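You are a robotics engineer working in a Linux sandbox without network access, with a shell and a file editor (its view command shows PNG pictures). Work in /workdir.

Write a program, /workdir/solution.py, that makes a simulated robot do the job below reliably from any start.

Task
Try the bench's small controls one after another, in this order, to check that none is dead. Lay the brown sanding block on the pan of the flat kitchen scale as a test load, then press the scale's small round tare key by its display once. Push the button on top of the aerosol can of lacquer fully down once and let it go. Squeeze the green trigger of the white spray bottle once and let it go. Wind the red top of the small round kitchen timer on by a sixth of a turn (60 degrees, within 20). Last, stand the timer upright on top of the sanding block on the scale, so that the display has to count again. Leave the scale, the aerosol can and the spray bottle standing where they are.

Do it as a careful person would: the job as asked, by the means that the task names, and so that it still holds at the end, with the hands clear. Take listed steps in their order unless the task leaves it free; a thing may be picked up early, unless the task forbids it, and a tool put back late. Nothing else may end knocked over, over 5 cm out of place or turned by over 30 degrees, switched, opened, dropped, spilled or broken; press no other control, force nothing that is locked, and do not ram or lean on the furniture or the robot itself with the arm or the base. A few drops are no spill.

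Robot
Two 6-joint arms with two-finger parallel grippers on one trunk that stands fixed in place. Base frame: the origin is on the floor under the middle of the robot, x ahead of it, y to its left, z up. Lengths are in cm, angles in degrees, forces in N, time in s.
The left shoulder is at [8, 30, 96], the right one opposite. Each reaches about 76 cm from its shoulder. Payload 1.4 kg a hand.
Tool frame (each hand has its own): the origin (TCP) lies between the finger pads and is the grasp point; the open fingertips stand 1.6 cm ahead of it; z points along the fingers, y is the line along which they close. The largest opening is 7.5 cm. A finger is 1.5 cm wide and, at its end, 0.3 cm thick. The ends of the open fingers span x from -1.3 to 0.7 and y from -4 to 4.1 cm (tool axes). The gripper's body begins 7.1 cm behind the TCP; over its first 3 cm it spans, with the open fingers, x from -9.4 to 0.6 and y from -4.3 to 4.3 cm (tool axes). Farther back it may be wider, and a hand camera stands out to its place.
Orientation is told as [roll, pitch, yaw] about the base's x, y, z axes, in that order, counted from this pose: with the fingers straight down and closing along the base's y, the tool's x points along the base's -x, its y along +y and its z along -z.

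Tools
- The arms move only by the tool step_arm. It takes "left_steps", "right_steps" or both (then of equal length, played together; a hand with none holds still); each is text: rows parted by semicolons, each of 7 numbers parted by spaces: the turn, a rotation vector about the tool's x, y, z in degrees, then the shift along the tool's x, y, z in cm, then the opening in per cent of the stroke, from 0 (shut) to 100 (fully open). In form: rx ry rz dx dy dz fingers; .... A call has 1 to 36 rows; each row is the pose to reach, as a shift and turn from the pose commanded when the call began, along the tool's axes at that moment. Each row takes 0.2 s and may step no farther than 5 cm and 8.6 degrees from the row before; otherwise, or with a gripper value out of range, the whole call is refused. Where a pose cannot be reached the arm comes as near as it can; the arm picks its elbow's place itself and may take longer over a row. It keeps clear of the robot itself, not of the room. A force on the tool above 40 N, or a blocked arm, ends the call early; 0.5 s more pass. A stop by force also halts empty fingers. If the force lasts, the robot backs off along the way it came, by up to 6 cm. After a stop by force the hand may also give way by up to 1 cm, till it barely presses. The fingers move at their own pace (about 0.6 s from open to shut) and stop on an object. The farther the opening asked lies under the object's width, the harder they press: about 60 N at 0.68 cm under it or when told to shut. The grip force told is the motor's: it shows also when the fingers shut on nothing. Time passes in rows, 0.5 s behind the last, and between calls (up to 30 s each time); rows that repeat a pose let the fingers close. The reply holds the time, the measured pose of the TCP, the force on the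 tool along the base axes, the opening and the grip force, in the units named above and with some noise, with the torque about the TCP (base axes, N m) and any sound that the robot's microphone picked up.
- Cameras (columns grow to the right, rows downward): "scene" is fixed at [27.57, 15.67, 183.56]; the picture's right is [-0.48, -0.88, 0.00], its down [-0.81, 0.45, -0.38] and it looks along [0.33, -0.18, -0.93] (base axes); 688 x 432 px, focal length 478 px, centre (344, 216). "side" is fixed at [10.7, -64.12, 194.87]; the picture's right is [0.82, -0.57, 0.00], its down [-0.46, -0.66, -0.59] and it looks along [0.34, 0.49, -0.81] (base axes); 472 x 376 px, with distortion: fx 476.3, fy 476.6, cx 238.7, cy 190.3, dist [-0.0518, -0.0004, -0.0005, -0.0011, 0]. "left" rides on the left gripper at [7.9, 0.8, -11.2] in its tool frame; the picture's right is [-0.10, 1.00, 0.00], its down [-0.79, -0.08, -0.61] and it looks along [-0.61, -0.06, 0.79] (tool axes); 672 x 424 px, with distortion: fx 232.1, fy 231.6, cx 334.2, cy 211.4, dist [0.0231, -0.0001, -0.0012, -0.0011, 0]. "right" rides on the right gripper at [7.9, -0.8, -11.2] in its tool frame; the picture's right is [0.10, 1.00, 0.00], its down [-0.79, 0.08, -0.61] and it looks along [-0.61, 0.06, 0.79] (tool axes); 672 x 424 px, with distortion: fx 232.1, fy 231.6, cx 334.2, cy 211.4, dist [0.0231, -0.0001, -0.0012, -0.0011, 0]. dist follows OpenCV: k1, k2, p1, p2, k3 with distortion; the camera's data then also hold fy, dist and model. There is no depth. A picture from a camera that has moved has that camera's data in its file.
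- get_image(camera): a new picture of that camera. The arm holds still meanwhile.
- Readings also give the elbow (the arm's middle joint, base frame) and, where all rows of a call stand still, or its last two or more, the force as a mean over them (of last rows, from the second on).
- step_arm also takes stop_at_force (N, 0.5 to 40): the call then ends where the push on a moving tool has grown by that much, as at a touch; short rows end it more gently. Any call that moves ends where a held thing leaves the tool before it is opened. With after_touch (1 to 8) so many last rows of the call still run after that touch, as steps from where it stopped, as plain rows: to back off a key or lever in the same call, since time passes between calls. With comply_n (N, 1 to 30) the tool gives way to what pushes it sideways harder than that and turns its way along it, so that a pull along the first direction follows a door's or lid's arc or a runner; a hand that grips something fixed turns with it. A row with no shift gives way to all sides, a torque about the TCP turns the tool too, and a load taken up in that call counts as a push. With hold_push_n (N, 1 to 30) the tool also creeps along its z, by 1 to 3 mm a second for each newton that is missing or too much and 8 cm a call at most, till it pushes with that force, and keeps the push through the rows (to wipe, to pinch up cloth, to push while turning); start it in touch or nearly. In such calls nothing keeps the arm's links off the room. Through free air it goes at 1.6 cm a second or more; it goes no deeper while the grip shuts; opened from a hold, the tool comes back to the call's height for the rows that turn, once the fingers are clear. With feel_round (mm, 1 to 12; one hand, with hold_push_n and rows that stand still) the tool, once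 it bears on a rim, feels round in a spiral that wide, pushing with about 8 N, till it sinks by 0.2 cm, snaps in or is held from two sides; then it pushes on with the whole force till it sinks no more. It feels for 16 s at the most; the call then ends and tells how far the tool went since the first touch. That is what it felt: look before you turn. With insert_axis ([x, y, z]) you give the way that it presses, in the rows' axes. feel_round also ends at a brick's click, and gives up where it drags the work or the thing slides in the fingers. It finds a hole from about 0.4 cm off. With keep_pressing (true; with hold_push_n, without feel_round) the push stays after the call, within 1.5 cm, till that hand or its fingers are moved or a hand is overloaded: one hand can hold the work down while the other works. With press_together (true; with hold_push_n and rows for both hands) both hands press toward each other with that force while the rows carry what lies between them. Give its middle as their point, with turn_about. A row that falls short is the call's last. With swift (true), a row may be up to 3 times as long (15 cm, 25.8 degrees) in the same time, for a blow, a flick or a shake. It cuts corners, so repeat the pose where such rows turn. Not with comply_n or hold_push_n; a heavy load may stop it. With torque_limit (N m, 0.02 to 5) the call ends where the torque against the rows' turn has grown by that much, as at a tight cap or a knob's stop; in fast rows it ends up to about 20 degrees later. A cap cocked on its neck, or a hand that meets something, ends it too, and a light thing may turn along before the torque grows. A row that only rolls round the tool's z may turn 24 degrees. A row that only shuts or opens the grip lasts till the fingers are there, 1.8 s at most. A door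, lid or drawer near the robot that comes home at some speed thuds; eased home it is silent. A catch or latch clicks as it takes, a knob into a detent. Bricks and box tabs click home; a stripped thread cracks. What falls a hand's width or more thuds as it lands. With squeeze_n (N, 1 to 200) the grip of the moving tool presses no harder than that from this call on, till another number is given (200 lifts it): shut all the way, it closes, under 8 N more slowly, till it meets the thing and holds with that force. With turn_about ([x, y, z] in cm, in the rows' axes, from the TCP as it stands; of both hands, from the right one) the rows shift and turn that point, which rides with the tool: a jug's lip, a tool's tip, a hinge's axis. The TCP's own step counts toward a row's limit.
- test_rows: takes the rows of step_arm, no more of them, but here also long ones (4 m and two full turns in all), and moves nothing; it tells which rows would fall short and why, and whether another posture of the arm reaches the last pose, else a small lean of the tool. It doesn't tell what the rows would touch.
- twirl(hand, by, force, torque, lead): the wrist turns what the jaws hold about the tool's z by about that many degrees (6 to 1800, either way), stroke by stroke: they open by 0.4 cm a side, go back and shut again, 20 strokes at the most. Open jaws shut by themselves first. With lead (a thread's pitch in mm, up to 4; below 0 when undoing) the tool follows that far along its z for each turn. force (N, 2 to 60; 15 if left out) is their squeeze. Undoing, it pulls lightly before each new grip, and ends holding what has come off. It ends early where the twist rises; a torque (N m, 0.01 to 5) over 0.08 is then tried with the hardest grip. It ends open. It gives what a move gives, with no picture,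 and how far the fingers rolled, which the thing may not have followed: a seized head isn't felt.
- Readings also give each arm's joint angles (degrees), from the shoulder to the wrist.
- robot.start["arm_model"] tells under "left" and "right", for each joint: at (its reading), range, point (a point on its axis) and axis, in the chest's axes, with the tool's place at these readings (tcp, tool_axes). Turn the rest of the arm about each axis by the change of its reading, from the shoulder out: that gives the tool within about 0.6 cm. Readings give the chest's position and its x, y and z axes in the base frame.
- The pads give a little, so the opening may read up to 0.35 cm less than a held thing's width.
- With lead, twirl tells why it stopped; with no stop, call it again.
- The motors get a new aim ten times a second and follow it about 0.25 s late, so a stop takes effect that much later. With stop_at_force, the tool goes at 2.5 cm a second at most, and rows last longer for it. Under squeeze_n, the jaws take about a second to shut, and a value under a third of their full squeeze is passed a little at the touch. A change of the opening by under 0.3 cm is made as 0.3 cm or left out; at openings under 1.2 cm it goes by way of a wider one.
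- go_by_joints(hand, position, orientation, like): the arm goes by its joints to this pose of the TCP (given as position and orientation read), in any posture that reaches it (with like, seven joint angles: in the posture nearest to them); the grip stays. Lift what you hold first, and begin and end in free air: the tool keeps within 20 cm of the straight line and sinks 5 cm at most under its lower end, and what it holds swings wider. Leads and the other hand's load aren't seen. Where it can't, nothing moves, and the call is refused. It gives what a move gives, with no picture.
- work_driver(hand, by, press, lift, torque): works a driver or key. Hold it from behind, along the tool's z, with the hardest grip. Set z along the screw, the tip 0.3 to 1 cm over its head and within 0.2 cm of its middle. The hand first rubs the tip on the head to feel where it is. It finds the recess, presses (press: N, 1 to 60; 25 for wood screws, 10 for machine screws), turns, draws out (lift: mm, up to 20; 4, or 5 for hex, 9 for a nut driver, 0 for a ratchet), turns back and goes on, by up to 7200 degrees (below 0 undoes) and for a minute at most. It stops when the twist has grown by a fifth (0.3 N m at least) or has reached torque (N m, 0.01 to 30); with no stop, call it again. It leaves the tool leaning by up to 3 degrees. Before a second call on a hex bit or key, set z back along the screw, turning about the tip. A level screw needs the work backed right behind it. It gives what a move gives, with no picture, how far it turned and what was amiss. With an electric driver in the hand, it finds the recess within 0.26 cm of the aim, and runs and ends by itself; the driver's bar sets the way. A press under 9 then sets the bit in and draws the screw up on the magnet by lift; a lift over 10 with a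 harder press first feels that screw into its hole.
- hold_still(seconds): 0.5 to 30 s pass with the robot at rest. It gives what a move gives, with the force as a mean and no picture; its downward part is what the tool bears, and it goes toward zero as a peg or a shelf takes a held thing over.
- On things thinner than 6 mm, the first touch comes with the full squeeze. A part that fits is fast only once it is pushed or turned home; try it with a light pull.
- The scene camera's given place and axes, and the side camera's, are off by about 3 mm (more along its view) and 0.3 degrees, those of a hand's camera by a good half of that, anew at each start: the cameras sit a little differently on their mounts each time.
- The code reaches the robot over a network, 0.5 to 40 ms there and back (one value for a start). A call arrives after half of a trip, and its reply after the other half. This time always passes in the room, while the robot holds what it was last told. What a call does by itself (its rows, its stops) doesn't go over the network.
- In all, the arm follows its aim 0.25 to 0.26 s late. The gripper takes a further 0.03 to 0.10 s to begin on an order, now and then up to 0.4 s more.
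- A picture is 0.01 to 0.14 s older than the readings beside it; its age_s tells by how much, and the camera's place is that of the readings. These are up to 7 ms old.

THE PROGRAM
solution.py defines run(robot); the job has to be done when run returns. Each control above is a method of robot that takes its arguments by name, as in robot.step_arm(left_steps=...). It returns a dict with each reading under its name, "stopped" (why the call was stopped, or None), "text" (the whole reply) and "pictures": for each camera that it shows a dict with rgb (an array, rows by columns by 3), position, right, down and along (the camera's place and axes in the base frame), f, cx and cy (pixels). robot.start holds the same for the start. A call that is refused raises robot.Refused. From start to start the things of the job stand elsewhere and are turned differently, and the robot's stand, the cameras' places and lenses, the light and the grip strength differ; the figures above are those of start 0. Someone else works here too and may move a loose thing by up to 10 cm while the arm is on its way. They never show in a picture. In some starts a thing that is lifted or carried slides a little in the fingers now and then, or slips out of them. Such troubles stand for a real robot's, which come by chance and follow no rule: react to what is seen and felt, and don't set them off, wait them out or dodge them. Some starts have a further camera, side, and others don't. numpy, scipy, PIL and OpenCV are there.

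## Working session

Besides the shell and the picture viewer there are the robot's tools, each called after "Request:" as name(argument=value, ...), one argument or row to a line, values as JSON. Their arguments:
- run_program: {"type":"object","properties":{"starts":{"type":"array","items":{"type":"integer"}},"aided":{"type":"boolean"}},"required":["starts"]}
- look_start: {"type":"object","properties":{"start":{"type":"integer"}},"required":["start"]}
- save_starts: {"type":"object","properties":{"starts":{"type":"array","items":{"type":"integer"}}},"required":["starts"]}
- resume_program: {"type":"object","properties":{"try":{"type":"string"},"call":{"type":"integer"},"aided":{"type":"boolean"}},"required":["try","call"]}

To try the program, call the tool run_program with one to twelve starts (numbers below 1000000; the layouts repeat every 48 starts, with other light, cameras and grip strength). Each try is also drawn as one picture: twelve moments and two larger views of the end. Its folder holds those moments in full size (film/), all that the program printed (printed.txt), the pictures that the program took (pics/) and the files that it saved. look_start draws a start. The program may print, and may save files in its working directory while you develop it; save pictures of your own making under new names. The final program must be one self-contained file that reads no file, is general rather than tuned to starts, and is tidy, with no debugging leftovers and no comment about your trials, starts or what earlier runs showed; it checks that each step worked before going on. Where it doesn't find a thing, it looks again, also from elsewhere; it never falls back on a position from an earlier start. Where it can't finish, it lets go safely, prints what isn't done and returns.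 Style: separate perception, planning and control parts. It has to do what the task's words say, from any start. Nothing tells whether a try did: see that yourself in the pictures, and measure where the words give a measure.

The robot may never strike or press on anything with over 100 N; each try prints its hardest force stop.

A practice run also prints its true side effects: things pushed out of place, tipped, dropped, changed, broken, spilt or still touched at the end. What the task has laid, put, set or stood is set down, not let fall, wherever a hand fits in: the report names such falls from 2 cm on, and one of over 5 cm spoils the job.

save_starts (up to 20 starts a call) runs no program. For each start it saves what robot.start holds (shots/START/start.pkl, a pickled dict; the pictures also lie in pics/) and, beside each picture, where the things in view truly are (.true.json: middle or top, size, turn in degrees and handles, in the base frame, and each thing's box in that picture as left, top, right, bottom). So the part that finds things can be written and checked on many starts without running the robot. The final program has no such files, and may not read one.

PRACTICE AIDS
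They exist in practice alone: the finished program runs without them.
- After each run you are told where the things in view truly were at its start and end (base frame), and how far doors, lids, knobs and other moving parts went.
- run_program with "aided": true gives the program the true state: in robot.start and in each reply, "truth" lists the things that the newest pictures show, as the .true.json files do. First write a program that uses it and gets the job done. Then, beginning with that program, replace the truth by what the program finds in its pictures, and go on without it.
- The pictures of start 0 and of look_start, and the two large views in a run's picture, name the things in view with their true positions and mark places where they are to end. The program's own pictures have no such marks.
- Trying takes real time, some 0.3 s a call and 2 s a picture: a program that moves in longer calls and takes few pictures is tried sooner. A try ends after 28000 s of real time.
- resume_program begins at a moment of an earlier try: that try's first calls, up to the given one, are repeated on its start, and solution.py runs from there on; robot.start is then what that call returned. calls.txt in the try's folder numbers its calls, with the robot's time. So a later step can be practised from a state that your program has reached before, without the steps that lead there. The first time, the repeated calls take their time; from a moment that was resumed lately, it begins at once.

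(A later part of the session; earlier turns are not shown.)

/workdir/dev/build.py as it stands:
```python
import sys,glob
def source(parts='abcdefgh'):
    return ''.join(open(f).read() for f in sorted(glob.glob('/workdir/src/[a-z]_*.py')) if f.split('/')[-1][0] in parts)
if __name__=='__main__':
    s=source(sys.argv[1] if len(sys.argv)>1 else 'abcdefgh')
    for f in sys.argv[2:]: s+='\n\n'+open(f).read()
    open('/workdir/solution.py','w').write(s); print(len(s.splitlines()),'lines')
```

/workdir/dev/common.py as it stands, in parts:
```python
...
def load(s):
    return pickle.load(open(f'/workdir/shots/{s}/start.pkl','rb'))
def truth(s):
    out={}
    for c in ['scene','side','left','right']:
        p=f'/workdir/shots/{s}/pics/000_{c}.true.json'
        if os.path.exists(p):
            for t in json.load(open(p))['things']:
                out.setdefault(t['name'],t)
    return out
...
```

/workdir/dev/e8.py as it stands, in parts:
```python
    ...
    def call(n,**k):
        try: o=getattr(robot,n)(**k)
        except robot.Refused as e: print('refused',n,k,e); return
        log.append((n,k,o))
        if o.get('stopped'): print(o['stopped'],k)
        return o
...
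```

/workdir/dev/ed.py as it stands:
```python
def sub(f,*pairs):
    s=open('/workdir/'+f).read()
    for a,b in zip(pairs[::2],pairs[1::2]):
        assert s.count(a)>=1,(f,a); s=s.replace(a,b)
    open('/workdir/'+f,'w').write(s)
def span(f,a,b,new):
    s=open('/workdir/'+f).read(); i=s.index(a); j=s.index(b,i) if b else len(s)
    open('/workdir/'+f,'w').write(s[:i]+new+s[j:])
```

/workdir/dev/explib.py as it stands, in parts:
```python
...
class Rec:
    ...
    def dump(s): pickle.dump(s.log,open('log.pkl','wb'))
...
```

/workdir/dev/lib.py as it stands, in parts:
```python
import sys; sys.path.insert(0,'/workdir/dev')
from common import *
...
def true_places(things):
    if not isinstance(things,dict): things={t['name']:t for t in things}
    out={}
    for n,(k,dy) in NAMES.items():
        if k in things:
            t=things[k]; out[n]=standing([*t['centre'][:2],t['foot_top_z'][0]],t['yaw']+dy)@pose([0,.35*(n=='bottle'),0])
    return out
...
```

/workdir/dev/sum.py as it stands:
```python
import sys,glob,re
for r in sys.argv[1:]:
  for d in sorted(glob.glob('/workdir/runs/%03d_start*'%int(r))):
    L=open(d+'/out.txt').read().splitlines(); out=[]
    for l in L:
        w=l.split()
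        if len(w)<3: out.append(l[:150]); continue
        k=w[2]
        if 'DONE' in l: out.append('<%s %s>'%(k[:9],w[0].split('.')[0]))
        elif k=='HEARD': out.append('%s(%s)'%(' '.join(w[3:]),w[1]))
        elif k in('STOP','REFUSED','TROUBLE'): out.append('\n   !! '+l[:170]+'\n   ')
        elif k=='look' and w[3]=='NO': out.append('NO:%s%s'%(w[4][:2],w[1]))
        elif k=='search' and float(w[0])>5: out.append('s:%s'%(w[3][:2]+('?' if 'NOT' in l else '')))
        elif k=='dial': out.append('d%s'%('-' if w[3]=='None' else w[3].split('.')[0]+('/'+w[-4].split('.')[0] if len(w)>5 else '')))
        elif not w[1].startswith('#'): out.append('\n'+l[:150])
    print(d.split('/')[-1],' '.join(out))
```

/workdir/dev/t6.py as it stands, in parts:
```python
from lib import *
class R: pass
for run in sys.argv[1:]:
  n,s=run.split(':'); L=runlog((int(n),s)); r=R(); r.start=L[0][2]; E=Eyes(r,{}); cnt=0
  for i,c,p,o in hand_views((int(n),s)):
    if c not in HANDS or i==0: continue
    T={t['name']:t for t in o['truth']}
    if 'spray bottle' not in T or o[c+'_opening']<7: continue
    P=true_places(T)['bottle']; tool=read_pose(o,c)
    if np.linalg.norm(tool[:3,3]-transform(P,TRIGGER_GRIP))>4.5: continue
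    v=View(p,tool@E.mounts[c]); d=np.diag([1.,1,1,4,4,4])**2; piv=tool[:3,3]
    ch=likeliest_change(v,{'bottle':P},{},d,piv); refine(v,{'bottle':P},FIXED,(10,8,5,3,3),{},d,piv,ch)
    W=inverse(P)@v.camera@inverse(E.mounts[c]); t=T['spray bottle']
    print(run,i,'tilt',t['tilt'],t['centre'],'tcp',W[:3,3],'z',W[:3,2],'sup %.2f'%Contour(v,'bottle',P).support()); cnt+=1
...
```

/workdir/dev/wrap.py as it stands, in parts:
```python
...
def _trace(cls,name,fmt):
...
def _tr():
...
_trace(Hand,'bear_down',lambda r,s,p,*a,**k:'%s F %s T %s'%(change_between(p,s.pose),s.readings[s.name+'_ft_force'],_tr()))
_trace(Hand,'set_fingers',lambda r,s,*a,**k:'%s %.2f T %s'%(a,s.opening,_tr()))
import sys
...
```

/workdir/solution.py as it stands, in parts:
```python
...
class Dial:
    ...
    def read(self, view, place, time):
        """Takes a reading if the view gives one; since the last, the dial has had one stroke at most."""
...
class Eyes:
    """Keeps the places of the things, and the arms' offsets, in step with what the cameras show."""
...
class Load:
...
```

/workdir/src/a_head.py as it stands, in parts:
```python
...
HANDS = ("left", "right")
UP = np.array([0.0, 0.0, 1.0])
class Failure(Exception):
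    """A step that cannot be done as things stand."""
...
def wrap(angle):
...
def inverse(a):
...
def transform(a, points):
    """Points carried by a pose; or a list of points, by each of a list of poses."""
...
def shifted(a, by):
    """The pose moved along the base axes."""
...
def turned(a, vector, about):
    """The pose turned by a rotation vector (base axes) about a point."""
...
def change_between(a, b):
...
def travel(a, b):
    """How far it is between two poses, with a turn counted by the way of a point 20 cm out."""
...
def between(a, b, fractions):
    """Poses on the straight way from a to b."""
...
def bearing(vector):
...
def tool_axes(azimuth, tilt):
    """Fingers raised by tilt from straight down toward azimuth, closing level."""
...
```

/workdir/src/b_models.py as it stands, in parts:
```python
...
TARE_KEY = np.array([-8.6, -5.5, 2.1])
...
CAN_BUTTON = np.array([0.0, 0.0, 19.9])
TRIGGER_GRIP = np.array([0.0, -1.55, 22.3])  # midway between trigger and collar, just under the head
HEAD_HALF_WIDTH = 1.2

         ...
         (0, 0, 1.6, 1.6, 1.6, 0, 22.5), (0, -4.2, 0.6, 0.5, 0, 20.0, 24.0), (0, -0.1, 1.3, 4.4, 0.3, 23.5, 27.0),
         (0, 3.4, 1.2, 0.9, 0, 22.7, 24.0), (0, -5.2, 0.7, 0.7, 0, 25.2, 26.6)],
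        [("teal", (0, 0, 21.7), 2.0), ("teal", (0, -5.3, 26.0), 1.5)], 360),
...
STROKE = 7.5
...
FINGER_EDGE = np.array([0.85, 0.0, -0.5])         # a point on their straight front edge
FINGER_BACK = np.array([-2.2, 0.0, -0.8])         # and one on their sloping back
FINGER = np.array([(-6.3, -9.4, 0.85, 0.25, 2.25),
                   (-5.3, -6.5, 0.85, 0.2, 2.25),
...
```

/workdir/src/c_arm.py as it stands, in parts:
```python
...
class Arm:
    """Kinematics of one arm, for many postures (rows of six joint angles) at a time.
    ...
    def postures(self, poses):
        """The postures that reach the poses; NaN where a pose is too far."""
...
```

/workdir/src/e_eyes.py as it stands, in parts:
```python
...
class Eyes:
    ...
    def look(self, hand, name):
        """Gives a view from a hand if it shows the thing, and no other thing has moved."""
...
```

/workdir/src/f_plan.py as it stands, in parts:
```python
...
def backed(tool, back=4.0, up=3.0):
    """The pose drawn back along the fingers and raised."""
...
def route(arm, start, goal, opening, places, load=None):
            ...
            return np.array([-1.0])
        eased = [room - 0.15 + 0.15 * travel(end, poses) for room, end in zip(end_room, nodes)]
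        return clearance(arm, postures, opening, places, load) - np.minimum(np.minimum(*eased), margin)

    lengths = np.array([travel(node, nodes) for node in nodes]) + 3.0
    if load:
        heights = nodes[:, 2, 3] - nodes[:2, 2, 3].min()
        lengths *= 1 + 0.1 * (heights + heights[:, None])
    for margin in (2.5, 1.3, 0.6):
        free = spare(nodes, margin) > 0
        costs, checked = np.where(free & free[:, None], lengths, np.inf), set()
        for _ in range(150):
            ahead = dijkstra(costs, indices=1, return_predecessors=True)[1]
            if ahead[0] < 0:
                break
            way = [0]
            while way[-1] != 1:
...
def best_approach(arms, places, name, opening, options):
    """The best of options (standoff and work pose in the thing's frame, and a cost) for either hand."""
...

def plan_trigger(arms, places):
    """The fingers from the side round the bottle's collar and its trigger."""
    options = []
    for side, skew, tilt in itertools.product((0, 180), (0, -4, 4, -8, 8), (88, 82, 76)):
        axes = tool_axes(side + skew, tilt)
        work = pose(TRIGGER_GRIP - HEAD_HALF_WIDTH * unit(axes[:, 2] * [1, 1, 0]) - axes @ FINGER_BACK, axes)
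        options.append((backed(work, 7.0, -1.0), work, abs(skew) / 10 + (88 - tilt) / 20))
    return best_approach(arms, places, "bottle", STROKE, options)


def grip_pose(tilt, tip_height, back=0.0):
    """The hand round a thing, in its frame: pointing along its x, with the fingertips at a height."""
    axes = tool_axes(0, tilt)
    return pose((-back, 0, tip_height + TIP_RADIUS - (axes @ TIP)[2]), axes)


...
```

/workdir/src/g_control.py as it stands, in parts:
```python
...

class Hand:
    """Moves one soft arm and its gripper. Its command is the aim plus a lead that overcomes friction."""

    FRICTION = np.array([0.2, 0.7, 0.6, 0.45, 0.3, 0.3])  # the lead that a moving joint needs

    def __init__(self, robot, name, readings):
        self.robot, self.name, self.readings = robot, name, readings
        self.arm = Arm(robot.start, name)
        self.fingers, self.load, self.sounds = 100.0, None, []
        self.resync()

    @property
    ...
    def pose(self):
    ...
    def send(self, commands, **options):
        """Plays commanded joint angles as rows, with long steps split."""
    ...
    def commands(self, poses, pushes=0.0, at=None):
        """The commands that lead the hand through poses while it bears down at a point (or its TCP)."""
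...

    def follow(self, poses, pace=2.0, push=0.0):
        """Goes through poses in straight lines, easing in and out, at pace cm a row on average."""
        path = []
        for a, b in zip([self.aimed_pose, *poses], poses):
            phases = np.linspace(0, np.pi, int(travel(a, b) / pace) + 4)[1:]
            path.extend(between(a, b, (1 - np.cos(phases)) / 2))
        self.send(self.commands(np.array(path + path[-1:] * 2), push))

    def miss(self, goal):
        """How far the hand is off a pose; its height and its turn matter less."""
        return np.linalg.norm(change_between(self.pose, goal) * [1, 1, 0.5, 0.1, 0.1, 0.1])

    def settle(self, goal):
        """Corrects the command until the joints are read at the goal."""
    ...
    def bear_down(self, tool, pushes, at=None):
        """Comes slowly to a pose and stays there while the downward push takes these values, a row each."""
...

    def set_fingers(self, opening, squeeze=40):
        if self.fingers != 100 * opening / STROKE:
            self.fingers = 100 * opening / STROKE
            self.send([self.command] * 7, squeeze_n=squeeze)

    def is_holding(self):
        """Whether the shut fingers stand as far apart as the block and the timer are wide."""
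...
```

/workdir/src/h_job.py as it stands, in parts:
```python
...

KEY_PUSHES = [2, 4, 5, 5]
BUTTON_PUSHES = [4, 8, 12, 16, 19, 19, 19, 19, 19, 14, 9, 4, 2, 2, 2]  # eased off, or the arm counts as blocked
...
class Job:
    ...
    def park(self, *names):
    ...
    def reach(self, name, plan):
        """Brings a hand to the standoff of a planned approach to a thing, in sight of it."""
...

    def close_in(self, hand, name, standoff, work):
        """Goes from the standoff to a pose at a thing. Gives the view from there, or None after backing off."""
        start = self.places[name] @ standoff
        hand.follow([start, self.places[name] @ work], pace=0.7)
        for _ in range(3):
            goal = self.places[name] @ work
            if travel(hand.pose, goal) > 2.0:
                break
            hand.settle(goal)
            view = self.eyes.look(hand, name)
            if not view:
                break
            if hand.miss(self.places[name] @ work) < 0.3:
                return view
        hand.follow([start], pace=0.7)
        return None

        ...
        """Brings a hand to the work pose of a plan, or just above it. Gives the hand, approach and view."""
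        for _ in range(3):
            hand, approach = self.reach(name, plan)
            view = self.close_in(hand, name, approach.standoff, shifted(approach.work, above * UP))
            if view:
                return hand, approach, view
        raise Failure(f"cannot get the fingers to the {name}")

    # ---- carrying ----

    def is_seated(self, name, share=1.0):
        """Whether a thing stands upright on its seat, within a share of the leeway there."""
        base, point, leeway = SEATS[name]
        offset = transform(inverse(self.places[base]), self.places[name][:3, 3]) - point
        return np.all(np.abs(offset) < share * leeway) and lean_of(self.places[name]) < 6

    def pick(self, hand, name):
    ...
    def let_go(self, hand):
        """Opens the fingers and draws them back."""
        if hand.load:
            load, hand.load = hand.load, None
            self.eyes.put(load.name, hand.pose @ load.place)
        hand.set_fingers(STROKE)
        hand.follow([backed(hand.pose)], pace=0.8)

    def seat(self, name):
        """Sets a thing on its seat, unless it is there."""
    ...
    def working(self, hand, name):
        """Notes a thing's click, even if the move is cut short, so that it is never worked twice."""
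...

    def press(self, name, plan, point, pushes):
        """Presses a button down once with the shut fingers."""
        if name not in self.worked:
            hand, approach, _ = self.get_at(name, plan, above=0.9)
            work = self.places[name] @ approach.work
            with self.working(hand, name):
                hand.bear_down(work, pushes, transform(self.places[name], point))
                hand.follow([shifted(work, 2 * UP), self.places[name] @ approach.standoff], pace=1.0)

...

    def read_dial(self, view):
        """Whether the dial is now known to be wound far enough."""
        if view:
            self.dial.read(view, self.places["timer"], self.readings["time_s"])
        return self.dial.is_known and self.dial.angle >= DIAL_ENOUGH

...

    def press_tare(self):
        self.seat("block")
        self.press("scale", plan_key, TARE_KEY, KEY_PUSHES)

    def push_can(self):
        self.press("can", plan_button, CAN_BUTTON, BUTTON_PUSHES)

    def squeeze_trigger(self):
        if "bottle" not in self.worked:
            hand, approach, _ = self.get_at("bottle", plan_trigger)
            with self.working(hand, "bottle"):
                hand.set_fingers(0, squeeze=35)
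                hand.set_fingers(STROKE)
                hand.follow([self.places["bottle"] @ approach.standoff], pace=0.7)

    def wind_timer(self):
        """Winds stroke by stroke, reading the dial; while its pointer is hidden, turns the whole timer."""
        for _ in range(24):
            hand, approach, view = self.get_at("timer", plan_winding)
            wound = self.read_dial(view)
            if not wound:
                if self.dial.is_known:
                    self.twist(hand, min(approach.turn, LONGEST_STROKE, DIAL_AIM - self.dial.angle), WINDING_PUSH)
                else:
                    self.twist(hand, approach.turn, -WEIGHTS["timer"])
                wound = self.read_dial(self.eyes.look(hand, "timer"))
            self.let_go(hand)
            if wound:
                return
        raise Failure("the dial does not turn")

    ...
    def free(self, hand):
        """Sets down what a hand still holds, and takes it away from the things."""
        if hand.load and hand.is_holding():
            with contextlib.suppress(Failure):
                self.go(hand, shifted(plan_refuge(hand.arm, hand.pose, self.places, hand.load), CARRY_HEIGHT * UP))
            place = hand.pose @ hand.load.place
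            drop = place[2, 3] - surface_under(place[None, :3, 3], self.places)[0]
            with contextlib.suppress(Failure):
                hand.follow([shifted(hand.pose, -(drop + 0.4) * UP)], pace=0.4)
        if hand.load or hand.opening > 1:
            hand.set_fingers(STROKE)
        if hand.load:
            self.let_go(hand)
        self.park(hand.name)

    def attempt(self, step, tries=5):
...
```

```bash
cd /workdir; export OMP_NUM_THREADS=1; cat > /tmp/p1.py <<'E'
import sys; sys.path.insert(0,'/workdir/dev')
from ed import *
sub('src/b_models.py','TRIGGER_GRIP = np.array([0.0, -1.55, 22.3])  # midway between trigger and collar, just under the head\nHEAD_HALF_WIDTH = 1.2',
 'TRIGGER_GRIP = np.array([0.0, -1.55, 19.5])  # midway between trigger and neck, low enough to miss the head',
 "\nFINGER_BACK = np.array([-2.2, 0.0, -0.8])         # and one on their sloping back","",
 "(0, 3.4, 1.2, 0.9, 0, 22.7, 24.0)","(0, 3.0, 1.3, 1.3, 0, 22.0, 24.0)")
span('src/f_plan.py','def plan_trigger','def grip_pose','''def plan_trigger(arms, places):
    """The fingertips from the side round the bottle's neck and trigger, best from a little below the head."""
    options = []
    for side, skew, tilt in itertools.product((0, 180), (0, -4, 4, -8, 8), range(85, 110, 3)):
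        axes = tool_axes(side + skew, tilt)
        work = pose(TRIGGER_GRIP + axes[:, 2] * [-0.9, -0.9, 1.5], axes)
        options.append((backed(work, 6.0, -0.5), work, abs(skew) / 10 + (106 - tilt) / 20))
    return best_approach(arms, places, "bottle", STROKE, options)


''')
sub('src/f_plan.py',"for margin in (2.5, 1.3, 0.6):","for margin in (2.5, 1.3, 0.6, min(0.6, *end_room) - 0.4):")
sub('src/g_control.py',"self.fingers, self.load, self.sounds = 100.0, None, []\n","""self.fingers, self.load, self.sounds = 100.0, None, []
        self.way_out = None  # while the hand is at a thing: the move, in its own frame, that takes it clear
""")
span('src/g_control.py','    def follow(','    def miss(','''    def follow(self, poses, pace=2.0):
        """Goes through poses in straight lines, easing in and out, at pace cm a row on average."""
        path = []
        for a, b in zip([self.aimed_pose, *poses], poses):
            path.extend(between(a, b, eased(int(travel(a, b) / pace) + 3)))
        self.send(self.commands(np.array(path + path[-1:] * 2)))

    def back_off(self):
        """Leaves the thing that the hand is at, upward first if that is where the way out leads."""
        if self.way_out is not None:
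            start, end, self.way_out = self.aimed_pose, self.aimed_pose @ self.way_out, None
            self.follow([shifted(start, np.clip(end[2, 3] - start[2, 3], 0, 1.5) * UP), end], pace=0.9)

''')
sub('src/g_control.py','class Hand:','''def eased(count):
    """Fractions of a way, a row each, that begin and end slowly."""
    return (1 - np.cos(np.linspace(0, np.pi, count + 1)[1:])) / 2


class Hand:''','    def set_fingers(','''    def twist(self, axis, angle, push):
        """Bears down, turns clockwise about an upright axis and eases off, all in one call."""
        rise, turn = np.linspace(0, push, 5), eased(int(angle / 3.5) + 4)
        poses = [turned(self.aimed_pose, -angle * part * UP, axis) for part in np.r_[np.zeros(4), turn, np.ones(7)]]
        self.send(self.commands(np.array(poses), np.r_[rise[1:], np.full(len(turn), push), rise[::-1], 0, 0]))

    def set_fingers(''')
span('src/h_job.py','    def close_in(','    # ---- carrying','''    def close_in(self, hand, name, approach, above):
        """Goes from the standoff to the work pose. Gives the view from there, or None if the thing is amiss."""
        def goal():
            return shifted(self.places[name] @ approach.work, above * UP)

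        hand.way_out = inverse(approach.work) @ approach.standoff
        hand.follow([self.places[name] @ approach.standoff, goal()], pace=0.7)
        for tolerance in (0.3, 0.38, 0.45):
            if travel(hand.pose, goal()) > 2.0:
                break
            hand.settle(goal())
            view = self.eyes.look(hand, name)
            if not view or hand.miss(goal()) < tolerance:
                return view
        return None

    def get_at(self, name, plan, above=0.0):
        """Brings a hand to the work pose of a plan, or just above it. Gives the hand, approach and view."""
        for _ in range(3):
            hand, approach = self.reach(name, plan)
            view = self.close_in(hand, name, approach, above)
            if view:
                return hand, approach, view
            hand.back_off()
        raise Failure(f"cannot get the fingers to the {name}")

''')
sub('src/h_job.py',"        hand.follow([backed(hand.pose)], pace=0.8)\n","        hand.back_off()\n")
span('src/h_job.py','    def press(','    def read_dial','''    def press(self, hand, name, approach, point, pushes):
        """Presses a button down once with the shut fingers."""
        place = self.places[name]
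        with self.working(hand, name):
            hand.bear_down(place @ approach.work, pushes, transform(place, point))
            hand.back_off()

    def twist(self, hand, angle, push):
        """Turns the timer's dial clockwise. Pushed down, its body stays; borne up, it turns along."""
        hand.set_fingers(0)
        if not hand.is_holding():
            raise Failure("the fingers have missed the dial")
        self.dial.is_known = False
        hand.twist(self.places["timer"][:3, 3], angle, push)
        hand.set_fingers(STROKE)

''')
span('src/h_job.py','    def press_tare(','    def wind_timer','''    def press_tare(self):
        if "scale" not in self.worked:
            self.seat("block")
            hand, approach, _ = self.get_at("scale", plan_key, HOVER)
            if not self.is_seated("block"):
                raise Failure("the block has left the pan")
            self.press(hand, "scale", approach, TARE_KEY, KEY_PUSHES)

    def push_can(self):
        if "can" not in self.worked:
            hand, approach, _ = self.get_at("can", plan_button, HOVER)
            self.press(hand, "can", approach, CAN_BUTTON, BUTTON_PUSHES)

    def squeeze_trigger(self):
        if "bottle" not in self.worked:
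            hand = self.get_at("bottle", plan_trigger)[0]
            with self.working(hand, "bottle"):
                hand.set_fingers(0, squeeze=35)
                self.let_go(hand)

''')
sub('src/h_job.py',"KEY_PUSHES = ","HOVER = 0.9  # the height over a button at which the fingers are aligned\nKEY_PUSHES = ",
"""        if hand.load or hand.opening > 1:
            hand.set_fingers(STROKE)
        if hand.load:
            self.let_go(hand)
        self.park(hand.name)
""","""        if hand.load or hand.opening > 1:
            self.let_go(hand)
        hand.back_off()
        self.park(hand.name)
""")
sub('dev/wrap.py',"_trace(Hand,'set_fingers'","_trace(Hand,'twist',lambda r,s,p,*a,**k:'%s %s T %s'%(a,change_between(s.aimed_pose,s.pose),_tr()))\n_trace(Hand,'set_fingers'")
E
python3 /tmp/p1.py; python3 dev/build.py abcdefgh dev/wrap.py; cd dev; python3 - <<'E'
from lib import *
seen=set()
for s in range(48):
    P=true_places(truth(s)); k=tuple(P['bottle'][:2,3].round())
    if k in seen: continue
    seen.add(k); st=load(s); arms={h:Arm(st,h) for h in HANDS}; a=plan_trigger(arms,P); W=P['bottle']@a.work
    print(s,k,a.hand,'%.2f'%a.rating,round(np.degrees(np.arccos(-W[2,2]))),round(bearing(W[:3,2])),a.work[:3,3],arms[a.hand].postures(W))
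E
```

```text
1675 lines
0 (np.float64(55.0), np.float64(-26.0)) right 2.38 94 0 [-0.9  -1.55 19.6 ] [[  4.59  12.8  141.33 -68.14  94.57  -0.32]]
1 (np.float64(50.0), np.float64(-21.0)) left 2.44 103 0 [-0.88 -1.55 19.84] [[ 63.71  74.88  42.48 -54.89 150.88 -24.48]]
2 (np.float64(45.0), np.float64(-21.0)) left 2.28 97 0 [-0.89 -1.55 19.68] [[ 68.13  63.56  58.85 -50.67 157.1  -16.89]]
3 (np.float64(50.0), np.float64(-31.0)) right 2.24 94 0 [-0.9  -1.55 19.6 ] [[ -5.49   3.46 152.81 -70.3   84.52   0.38]]
4 (np.float64(55.0), np.float64(-31.0)) right 2.38 94 0 [-0.9  -1.55 19.6 ] [[ -4.61  12.81 141.32 -68.14  85.4    0.33]]
7 (np.float64(55.0), np.float64(-21.0)) right 2.35 94 0 [-0.9  -1.55 19.6 ] [[ 13.49  14.19 139.5  -67.8  103.46  -0.96]]
10 (np.float64(50.0), np.float64(-26.0)) right 2.24 94 0 [-0.9  -1.55 19.6 ] [[  5.46   3.56 152.81 -70.38  95.44  -0.38]]
13 (np.float64(45.0), np.float64(-31.0)) right 1.72 85 0 [-0.9  -1.55 19.37] [[ -6.47 -15.78 157.61 -46.8   83.56  -0.56]]
14 (np.float64(45.0), np.float64(-26.0)) right 1.73 85 0 [-0.9  -1.55 19.37] [[  6.48 -15.75 157.51 -46.72  96.45   0.57]]
```

Request:
run_program(
  starts=[0,1,7,13],
  aided=true,
)

```text
start 0: the program ran to its end; ended at 234 s after 111 calls; force stops 0; side effects: none; picture: runs/023_start0/film.png
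truly, at the start (base frame, cm): sanding block middle [57.6, 15.8, 81.5], turned 18.0 degrees; kitchen scale pan top [61.8, 0.0, 81.8], turned -90.0 degrees; kitchen scale tare button middle [51.4, -5.5, 81.9], slid to -0.0 (shut 0.0, open 0.2); lacquer spray button middle [70.0, -18.0, 99.2], slid to -0.0 (shut 0.0, open 0.3); spray bottle trigger middle [55.0, -29.9, 102.5], turned to -0.0 degrees (shut 0.0, open 20.0); dial middle [65.3, 30.0, 84.8], turned to 0.0 degrees (shut 0.0, open 355.0); kitchen timer middle [65.3, 30.0, 81.7], turned -104.0 degrees; rubber stamp middle [53.0, 25.0, 83.9], turned -90.0 degrees; spray bottle middle [55.0, -26.3, 93.5], turned 90.0 degrees; kitchen scale middle [60.0, 0.0, 80.9], turned -90.0 degrees; middle table drawer middle [66.1, 50.0, 70.1], slid to 0.0 (shut 0.0, open 32.0); lacquer spray can middle [70.0, -18.0, 89.0], turned -90.0 degrees; right table drawer middle [66.1, -0.5, 70.1], slid to 0.0 (shut 0.0, open 32.0)
truly, at the end (base frame, cm): sanding block middle [62.0, 0.0, 83.3], turned -9.0 degrees; kitchen scale pan top [61.8, 0.0, 81.8], turned -90.0 degrees; kitchen scale tare button middle [51.4, -5.5, 81.9], slid to -0.0 (shut 0.0, open 0.2); lacquer spray button middle [70.0, -18.0, 99.2], slid to -0.0 (shut 0.0, open 0.3); spray bottle trigger middle [55.0, -30.2, 102.5], turned to -0.0 degrees (shut 0.0, open 20.0); dial middle [61.9, 0.3, 89.6], turned to 64.6 degrees (shut 0.0, open 355.0); kitchen timer middle [61.9, 0.3, 86.5], turned -103.0 degrees; spray bottle middle [55.0, -26.5, 93.5], turned 90.0 degrees; rubber stamp middle [53.0, 25.0, 83.9], turned -90.0 degrees
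truly, parts that move: kitchen scale tare button slides from 0 (shut) to 2 (open) mm: -0 at the start, -0 to 2 on the way, -0 at the end; lacquer spray button slides from 0 (shut) to 3 (open) mm: -0 at the start, -0 to -0 on the way, -0 at the end; spray bottle trigger turns from 0 (shut) to 20 (open) degrees: -0 at the start, -0 to 20 on the way, -0 at the end; dial turns from 0 (shut) to 355 (open) degrees: 0 at the start, 0 to 67.4 on the way, 64.6 at the end; middle table drawer slides from 0 (shut) to 320 (open) mm: 0 at the start, 0 to 0 on the way, 0 at the end; right table drawer slides from 0 (shut) to 320 (open) mm: 0 at the start, 0 to 0 on the way, 0 at the end
All steps are done. The dial was read at 69 degrees.

start 1: the program ran to its end; ended at 277 s after 132 calls; force stops 0; side effects: none; picture: runs/023_start1/film.png
truly, at the start (base frame, cm): sanding block middle [44.2, 20.7, 81.5], turned -6.0 degrees; kitchen scale pan top [56.8, 5.0, 81.8], turned -90.0 degrees; kitchen scale tare button middle [46.4, -0.5, 81.9], slid to -0.0 (shut 0.0, open 0.2); lacquer spray button middle [65.0, -13.0, 99.2], slid to -0.0 (shut 0.0, open 0.3); spray bottle trigger middle [50.0, -24.9, 102.5], turned to -0.0 degrees (shut 0.0, open 20.0); dial middle [72.2, 23.0, 84.8], turned to 0.0 degrees (shut 0.0, open 355.0); kitchen timer middle [72.2, 23.0, 81.7], turned 24.0 degrees; rubber stamp middle [48.0, 30.0, 83.9], turned -90.0 degrees; spray bottle middle [50.0, -21.3, 93.5], turned 90.0 degrees; kitchen scale middle [55.0, 5.0, 80.9], turned -90.0 degrees; right table drawer middle [61.1, 4.5, 70.1], slid to 0.0 (shut 0.0, open 32.0); middle table drawer middle [61.1, 55.0, 70.1], slid to 0.0 (shut 0.0, open 32.0); lacquer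 spray can middle [65.0, -13.0, 89.0], turned -90.0 degrees
truly, at the end (base frame, cm): sanding block middle [57.0, 4.8, 83.3], turned -10.0 degrees; kitchen scale pan top [56.8, 5.0, 81.8], turned -90.0 degrees; kitchen scale tare button middle [46.4, -0.5, 81.9], slid to -0.0 (shut 0.0, open 0.2); lacquer spray button middle [65.0, -13.0, 99.2], slid to -0.0 (shut 0.0, open 0.3); spray bottle trigger middle [50.1, -25.3, 102.5], turned to -0.0 degrees (shut 0.0, open 20.0); dial middle [56.9, 4.8, 89.6], turned to 61.8 degrees (shut 0.0, open 355.0); kitchen timer middle [56.9, 4.8, 86.5], turned -56.0 degrees; spray bottle middle [50.1, -21.6, 93.5], turned 90.0 degrees; rubber stamp middle [48.0, 30.0, 83.9], turned -90.0 degrees; lacquer spray can middle [65.0, -13.0, 89.0], turned -90.0 degrees
truly, parts that move: kitchen scale tare button slides from 0 (shut) to 2 (open) mm: -0 at the start, -0 to 2 on the way, -0 at the end; lacquer spray button slides from 0 (shut) to 3 (open) mm: -0 at the start, -0 to -0 on the way, -0 at the end; spray bottle trigger turns from 0 (shut) to 20 (open) degrees: -0 at the start, -0 to 20 on the way, -0 at the end; dial turns from 0 (shut) to 355 (open) degrees: 0 at the start, 0 to 65.9 on the way, 61.8 at the end; right table drawer slides from 0 (shut) to 320 (open) mm: 0 at the start, 0 to 0 on the way, 0 at the end; middle table drawer slides from 0 (shut) to 320 (open) mm: 0 at the start, 0 to 0 on the way, 0 at the end
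All steps are done. The dial was read at 66 degrees.

start 7: the program ran to its end; ended at 371 s after 187 calls; force stops 0; side effects: none; picture: runs/023_start7/film.png
truly, at the start (base frame, cm): sanding block middle [53.0, 19.0, 81.5], turned -90.0 degrees; kitchen scale pan top [61.8, 5.0, 81.8], turned -90.0 degrees; kitchen scale tare button middle [51.4, -0.5, 81.9], slid to -0.0 (shut 0.0, open 0.2); lacquer spray button middle [70.0, -13.0, 99.2], slid to -0.0 (shut 0.0, open 0.3); spray bottle trigger middle [55.0, -24.9, 102.5], turned to -0.0 degrees (shut 0.0, open 20.0); dial middle [70.0, 21.1, 84.8], turned to 0.0 degrees (shut 0.0, open 355.0); kitchen timer middle [70.0, 21.1, 81.7], turned 94.0 degrees; rubber stamp middle [53.0, 30.0, 83.9], turned -90.0 degrees; spray bottle middle [55.0, -21.3, 93.5], turned 90.0 degrees; kitchen scale middle [60.0, 5.0, 80.9], turned -90.0 degrees; lacquer spray can middle [70.0, -13.0, 89.0], turned -90.0 degrees; right table drawer middle [66.1, 4.5, 70.1], slid to 0.0 (shut 0.0, open 32.0); middle table drawer middle [66.1, 55.0, 70.1], slid to 0.0 (shut 0.0, open 32.0)
truly, at the end (base frame, cm): sanding block middle [62.4, 4.9, 83.3], turned -11.0 degrees; kitchen scale pan top [61.8, 5.0, 81.8], turned -90.0 degrees; kitchen scale tare button middle [51.4, -0.5, 81.9], slid to -0.0 (shut 0.0, open 0.2); lacquer spray button middle [70.0, -13.0, 99.2], slid to -0.0 (shut 0.0, open 0.3); spray bottle trigger middle [54.9, -25.0, 102.5], turned to -0.0 degrees (shut 0.0, open 20.0); dial middle [62.1, 4.6, 89.6], turned to 61.1 degrees (shut 0.0, open 355.0); kitchen timer middle [62.1, 4.6, 86.5], turned -60.0 degrees; rubber stamp middle [53.0, 30.0, 83.9], turned -90.0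 degrees; spray bottle middle [54.9, -21.3, 93.5], turned 89.0 degrees
truly, parts that move: kitchen scale tare button slides from 0 (shut) to 2 (open) mm: -0 at the start, -0 to 2 on the way, -0 at the end; lacquer spray button slides from 0 (shut) to 3 (open) mm: -0 at the start, -0 to -0 on the way, -0 at the end; spray bottle trigger turns from 0 (shut) to 20 (open) degrees: -0 at the start, -0 to 20 on the way, -0 at the end; dial turns from 0 (shut) to 355 (open) degrees: 0 at the start, 0 to 64.1 on the way, 61.1 at the end; right table drawer slides from 0 (shut) to 320 (open) mm: 0 at the start, 0 to 0 on the way, 0 at the end; middle table drawer slides from 0 (shut) to 320 (open) mm: 0 at the start, 0 to 0 on the way, 0 at the end
All steps are done. The dial was read at 71 degrees.

start 13: the program ran to its end; ended at 199 s after 94 calls; force stops 0; side effects: none; picture: runs/023_start13/film.png
truly, at the start (base frame, cm): sanding block middle [45.8, 10.2, 81.5], turned -172.0 degrees; kitchen scale pan top [51.8, -5.0, 81.8], turned -90.0 degrees; kitchen scale tare button middle [41.4, -10.5, 81.9], slid to -0.0 (shut 0.0, open 0.2); lacquer spray button middle [60.0, -23.0, 99.2], slid to -0.0 (shut 0.0, open 0.3); spray bottle trigger middle [45.0, -34.9, 102.5], turned to -0.0 degrees (shut 0.0, open 20.0); dial middle [58.4, 26.0, 84.8], turned to 0.0 degrees (shut 0.0, open 355.0); kitchen timer middle [58.4, 26.0, 81.7], turned -75.0 degrees; rubber stamp middle [43.0, 20.0, 83.9], turned -90.0 degrees; spray bottle middle [45.0, -31.3, 93.5], turned 90.0 degrees; middle table drawer middle [56.1, 45.0, 70.1], slid to 0.0 (shut 0.0, open 32.0); kitchen scale middle [50.0, -5.0, 80.9], turned -90.0 degrees; lacquer spray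 can middle [60.0, -23.0, 89.0], turned -90.0 degrees; paint can key middle [65.0, 54.8, 80.3], turned -78.0 degrees; right table drawer middle [56.1, -5.5, 70.1], slid to 0.0 (shut 0.0, open 32.0)
truly, at the end (base frame, cm): sanding block middle [52.0, -4.9, 83.3], turned -170.0 degrees; kitchen scale pan top [51.8, -5.0, 81.8], turned -90.0 degrees; kitchen scale tare button middle [41.4, -10.5, 81.9], slid to -0.0 (shut 0.0, open 0.2); lacquer spray button middle [60.0, -23.0, 99.2], slid to -0.0 (shut 0.0, open 0.3); spray bottle trigger middle [44.7, -34.7, 102.5], turned to -0.0 degrees (shut 0.0, open 20.0); dial middle [52.0, -4.9, 89.6], turned to 64.1 degrees (shut 0.0, open 355.0); kitchen timer middle [52.0, -4.9, 86.5], turned -76.0 degrees; spray bottle middle [44.9, -31.0, 93.5], turned 86.0 degrees; rubber stamp middle [43.0, 20.0, 83.9], turned -90.0 degrees; lacquer spray can middle [60.0, -23.0, 89.0], turned -90.0 degrees; kitchen scale middle [50.0, -5.0, 80.9], turned -90.0 degrees
truly, parts that move: kitchen scale tare button slides from 0 (shut) to 2 (open) mm: -0 at the start, -0 to 2 on the way, -0 at the end; lacquer spray button slides from 0 (shut) to 3 (open) mm: -0 at the start, -0 to -0 on the way, -0 at the end; spray bottle trigger turns from 0 (shut) to 20 (open) degrees: -0 at the start, -0 to 20 on the way, -0 at the end; dial turns from 0 (shut) to 355 (open) degrees: 0 at the start, 0 to 67 on the way, 64.1 at the end; middle table drawer slides from 0 (shut) to 320 (open) mm: 0 at the start, 0 to 0 on the way, 0 at the end; right table drawer slides from 0 (shut) to 320 (open) mm: 0 at the start, 0 to 0 on the way, 0 at the end
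All steps are done. The dial was read at 68 degrees.
```

```bash
cd /workdir/dev; export OMP_NUM_THREADS=1; python3 sum.py 23 | cut -c1-330; python3 t6.py 23:0 23:1 23:7 23:13; grep -h -e '(0,) ' ../runs/023_*/out.txt | grep -v ' 6\.[01]' | cut -c1-140
```

```text
023_start0 s:bl NO:bl#22 s:sc NO:sc#36 s:sc NO:sc#40 <lay_block 79> click(#56) <press_tar 108> click(#62) <push_can 125> click(#69) <squeeze_t 146> d0/0 d35/34 d34/33 d9/67 <wind_time 195> <stand_tim 232>
023_start1 <lay_block 51> click(#36) <press_tar 77> click(#48) <push_can 110> click(#55) <squeeze_t 132> d- d- d- d- d2/1 d- d36/34 d- d6/64 <wind_time 239> <stand_tim 275>
023_start13 <lay_block 56> click(#39) <press_tar 74> click(#45) <push_can 92> click(#54) <squeeze_t 114> d0/0 d36/34 d33/33 d8/66 <wind_time 163> <stand_tim 197>
023_start7 <lay_block 87> click(#57) <press_tar 117> click(#63) <push_can 134> click(#70) <squeeze_t 155> d- d- d- d- d- d- d- d- d- d- d13/11 d- d41/38 d11/63 <wind_time 332> <stand_tim 369>
23:0 68 tilt 0 [55.0, -26.3, 93.5] tcp [-0.69 -1.53 19.45] z [ 1.   -0.06  0.04] sup 0.61
23:1 54 tilt 0 [50.0, -21.3, 93.5] tcp [-1.04 -1.37 19.79] z [ 0.98 -0.03  0.21] sup 0.69
23:7 69 tilt 0 [55.0, -21.3, 93.5] tcp [-0.87 -1.56 19.53] z [ 1.   -0.02  0.04] sup 0.62
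23:13 51 tilt 0 [45.0, -31.3, 93.5] tcp [-0.99 -1.61 18.96] z [ 1.    0.01 -0.08] sup 0.73
23:13 53 tilt 0 [45.0, -31.3, 93.5] tcp [-0.89 -1.5  19.41] z [ 1.    0.02 -0.08] sup 0.74
141.2 #69 set_fingers (0,) 5.19 T bl[62.0, 0.0, 83.3]|-9,0 ti[65.3, 30.0, 81.7]|-104,0 0.0 -0.0 -0.0 20.0
163.1 #77 set_fingers (0,) 5.97 T bl[62.0, 0.0, 83.3]|-9,0 ti[65.3, 29.9, 81.7]|-104,0 -0.0 -0.0 -0.0 -0.0
126.7 #55 set_fingers (0,) 5.10 T bl[57.0, 4.8, 83.3]|-10,0 ti[72.2, 23.0, 81.7]|24,0 0.0 -0.0 -0.0 20.0
216.8 #100 set_fingers (0,) 5.86 T bl[57.0, 4.8, 83.3]|-10,0 ti[72.3, 23.7, 81.8]|-53,1 34.2 -0.0 -0.0 -0.0
109.3 #54 set_fingers (0,) 5.25 T bl[51.9, -4.9, 83.3]|-170,0 ti[58.4, 26.0, 81.7]|-75,0 0.0 -0.0 -0.0 20.0
149.9 #70 set_fingers (0,) 5.19 T bl[62.4, 4.9, 83.3]|-11,0 ti[70.0, 21.1, 81.7]|94,0 0.0 -0.0 -0.0 20.0
250.2 #121 set_fingers (0,) 5.94 T bl[62.4, 4.9, 83.3]|-11,0 ti[69.8, 20.7, 81.7]|0,0 6.3 -0.0 -0.0 -0.0
```

```bash
cd /workdir/dev; export OMP_NUM_THREADS=1; sed -n '/#16 survey/,/lay_block/p' ../runs/023_start0/out.txt | grep -v -e settle -e set_fingers -e 'view s' | sed 's/ ti\[.*//' | cut -c1-150; grep 'view left' ../runs/023_start0/out.txt | head -3 | cut -c1-150
```

```text
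 18.9 #16 survey sc(60.0,-0.4,80.0|0) bl(58.1,15.6,80.0|19) ti(65.7,29.8,80.0|0) ca(70.2,-18.5,80.0|0) bo(55.3,-25.9,80.0|0) st(53.2,24.8,80.0|178)
 26.8 #17 follow l 1 (55.4,14.7,89.1 az19 t45) lag [ 0.  -0.  -0.1  0.1  0.1 -0. ]
 26.8 #18 view left sc0.99 bl1.00 ti0.78 st0.74 d=[ 0.4  0.7 -0.2  0.8  0.6 -0.2]
 26.8 #18 look ok bl(57.6,15.5,80.0|18)  T bl[57.6, 15.8, 81.5]|18,0
 31.2 #19 follow l 2 (57.6,15.5,83.2 az18 t45) lag [-0.1 -0.1 -0.   0.1  0.1 -0.1]
 31.2 #20 view left sc0.90 bl0.06 ti0.80 st0.87 d=[ 0.1 -0.1  0.  -0.1 -0.1 -0.2]
 31.2 #22 search block bl(65.2,18.1,80.0|17)
 31.2 #22 look NO bl(65.2,18.1,80.0|17)  T bl[65.4, 18.2, 81.5]|18,0
 37.3 #23 follow l 2 (55.1,14.6,89.1 az17 t45) lag [-0.1 -0.1 -0.3  0.1  0.2 -0. ]
 39.6 #24 follow l 1 (62.5,17.2,89.1 az17 t45) lag [-0.  -0.1 -0.1 -0.1 -0.2  0.3]
 39.6 #25 view left sc0.98 bl1.00 ti0.87 d=[-0.1 -0.2  0.1 -0.  -0.1 -0.1]
 39.6 #25 look ok bl(65.4,18.1,80.0|17)  T bl[65.4, 18.2, 81.5]|18,0
 43.8 #26 follow l 2 (65.4,18.1,83.2 az17 t45) lag [ 0.1 -0.1  0.3 -0.1 -0.3 -0.1]
 43.8 #27 view left sc0.69 bl1.00 ti0.85 d=[ 0.1  0.   0.1 -0.  -0.2 -0. ]
 43.8 #27 look ok bl(65.3,18.2,80.0|17)  T bl[65.4, 18.2, 81.5]|18,0
 45.3 #29 view left sc0.62 bl0.99 ti0.82 d=[-0.   0.  -0.2  0.1  0.1  0.1]
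 45.3 #29 look ok bl(65.2,18.2,80.0|17)  T bl[65.4, 18.2, 81.5]|18,0
 49.7 #31 follow l 1 (65.3,18.2,85.0 az17 t44) lag [-0.   0.  -0.2  0.   0.2 -0.1]
 55.5 #32 follow l 2 (61.9,-0.6,86.5 az-12 t44) lag [ 0.1 -0.1  0.5 -0.  -0.3 -0.2]
 56.8 #34 view left sc0.14 ca0.72 bl0.75 d=[ 0.   0.2 -0.3  0.2  0.2  0.6] load bl(62.0,-0.5,83.4|-11)
 56.8 #36 search scale sc(60.0,-0.3,80.0|0)
 56.8 #36 look NO sc(60.0,-0.3,80.0|0)  T bl[62.4, -0.2, 85.1]|-12,0
 63.7 #37 follow l 1 (61.7,-0.2,86.5 az-9 t44) lag [ 0.  -0.  -0.4  0.3  0.1  0.2]
 63.7 #38 view left sc0.10 ca0.70 bl0.72 d=[ 0.  -0.  -0.2 -0.1  0.1  0.3] load bl(61.9,-0.3,83.3|-9)
 63.7 #40 search scale sc(60.0,-0.2,80.0|0)
 63.7 #40 look NO sc(60.0,-0.2,80.0|0)  T bl[62.2, 0.1, 85.0]|-10,0
 70.2 #41 follow l 1 (61.7,-0.1,86.5 az-9 t44) lag [-0.1 -0.  -0.3  0.1  0.1  0.2]
 70.2 #42 view left sc0.97 ca0.71 bl0.72 d=[ 0.   0.1  0.3  0.5  0.7 -0.2] load bl(61.7,-0.1,83.7|-9 lean1)
 70.2 #42 look ok sc(59.9,-0.2,80.0|0)  T bl[62.0, 0.1, 85.2]|-10,0
 73.7 #43 follow l 2 (61.5,-0.1,84.1 az-9 t44) lag [ 0.1 -0.1  0.3 -0.  -0.6  0.2]
 79.1 #45 follow l 2 (58.8,0.3,89.9 az-9 t44) lag [-0.1  0.1 -0.5  0.6  0.5 -0.1]
 79.1 #46 view left sc0.93 ca0.50 bo0.63 bl0.74 d=[-0.2  0.   0.   0.  -0.2  0.3]
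 79.1 #46 look ok bl(62.0,-0.2,81.8|-9)  T bl[62.0, 0.0, 83.3]|-9,0
 79.1 #46 lay_block ========== DONE
  1.5 #5 view left sc0.91 ca0.84 st0.68 d=[ 0.1 -0.2 -0.1  0.3  1.7 -4.1]
 12.8 #11 view left sc0.90 bl1.00 ti0.75 ca0.78 bo0.53 st0.56 d=[-0.3 -0.1 -0.3  0.   0.4  0.1]
 18.9 #15 view left sc0.91 bl1.00 ti0.75 ca0.78 bo0.55 st0.57 d=[-0.  -0.   0.   0.1 -0.2  0.1]
```

```bash
cd /workdir/dev; export OMP_NUM_THREADS=1; cat >> wrap.py <<'E'
import copy
_STATES=[]; _ev=Eyes.view
def _view2(s,c,*a,**k):
    _STATES.append(dict(i=len(_LOG),camera=c,caller=sys._getframe(1).f_code.co_name,wanted=sys._getframe(1).f_locals.get('name'),places=dict(s.places),mounts=s.mounts,truth=dict(_TRUTH),
        hands={n:dict(offsets=h.arm.offsets,doubt=h.arm.doubt.copy(),load=h.load and (h.load.name,h.load.place),readings={k:v for k,v in h.readings.items() if k.startswith(n)}) for n,h in s.hands.items()}))
    return _ev(s,c,*a,**k)
Eyes.view=_view2
_run2=run
def run(robot):
    try: _run2(robot)
    finally: pickle.dump(_STATES,open('states.pkl','wb'))
E
cat > replay.py <<'E'
"""replay.py RUN:START  -- reruns the built solution.py on the logged replies, to write states.pkl"""
import sys,os,pickle,shutil,tempfile
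for a in sys.argv[1:]:
    n,s=a.split(':'); d='/workdir/runs/%03d_start%s'%(int(n),s); L=pickle.load(open(d+'/log.pkl','rb'))
    class Fake:
        class Refused(Exception): pass
        start=L[0][2]; k=0
        def __getattr__(s,name):
            def f(**kw):
                s.k+=1; assert L[s.k][0]==name,(s.k,name)
                if L[s.k][2] is None: raise Fake.Refused('x')
                return L[s.k][2]
            return f
    os.chdir(tempfile.mkdtemp()); G={'__name__':'solution'}; import types; m=types.ModuleType('solution'); sys.modules['solution']=m
    exec(compile(open('/workdir/solution.py').read(),'solution','exec'),m.__dict__); m.run(Fake()); shutil.copy('states.pkl',d); shutil.rmtree(os.getcwd())
E
cat >> lib.py <<'E'
def states(run):
    import pickle
    n,s=run.split(':'); d='/workdir/runs/%03d_start%s'%(int(n),s); L=pickle.load(open(d+'/log.pkl','rb')); return L,pickle.load(open(d+'/states.pkl','rb'))
def restore(L,S):
    class Stub:
        start=L[0][2]; k=S['i']-1
        def get_image(s,camera):
            for j in list(range(S['i'],len(L))):
                if L[j][0]!='get_image': break
                if camera in L[j][2]['pictures']: return L[j][2]
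            raise KeyError(camera)
    r=Stub(); hands={}
    for n,d in S['hands'].items():
        h=Hand.__new__(Hand); h.name,h.readings,h.arm=n,d['readings'],Arm(r.start,n); h.arm.offsets,h.arm.doubt=d['offsets'],d['doubt'].copy(); h.load=d['load'] and Load(*d['load']); hands[n]=h
    E=Eyes.__new__(Eyes); E.robot,E.hands,E.places,E.mounts=r,hands,dict(S['places']),S['mounts']; E.fixed=[c for c in('scene','side') if c in r.start['pictures']]
    return E
E
cd ..; python3 dev/build.py abcdefgh dev/wrap.py; cd dev; (python3 replay.py 23:0 23:1 & python3 replay.py 23:7 23:13; wait); ls -la ../runs/023*/states.pkl | wc -l; df -h /workdir | tail -1; du -sh ../runs
```

```text
1686 lines
All steps are done. The dial was read at 71 degrees.
All steps are done. The dial was read at 68 degrees.
All steps are done. The dial was read at 69 degrees.
All steps are done. The dial was read at 66 degrees.
4
/dev/vda        252G  3.0G   79G   4% /
1.3G	../runs
```

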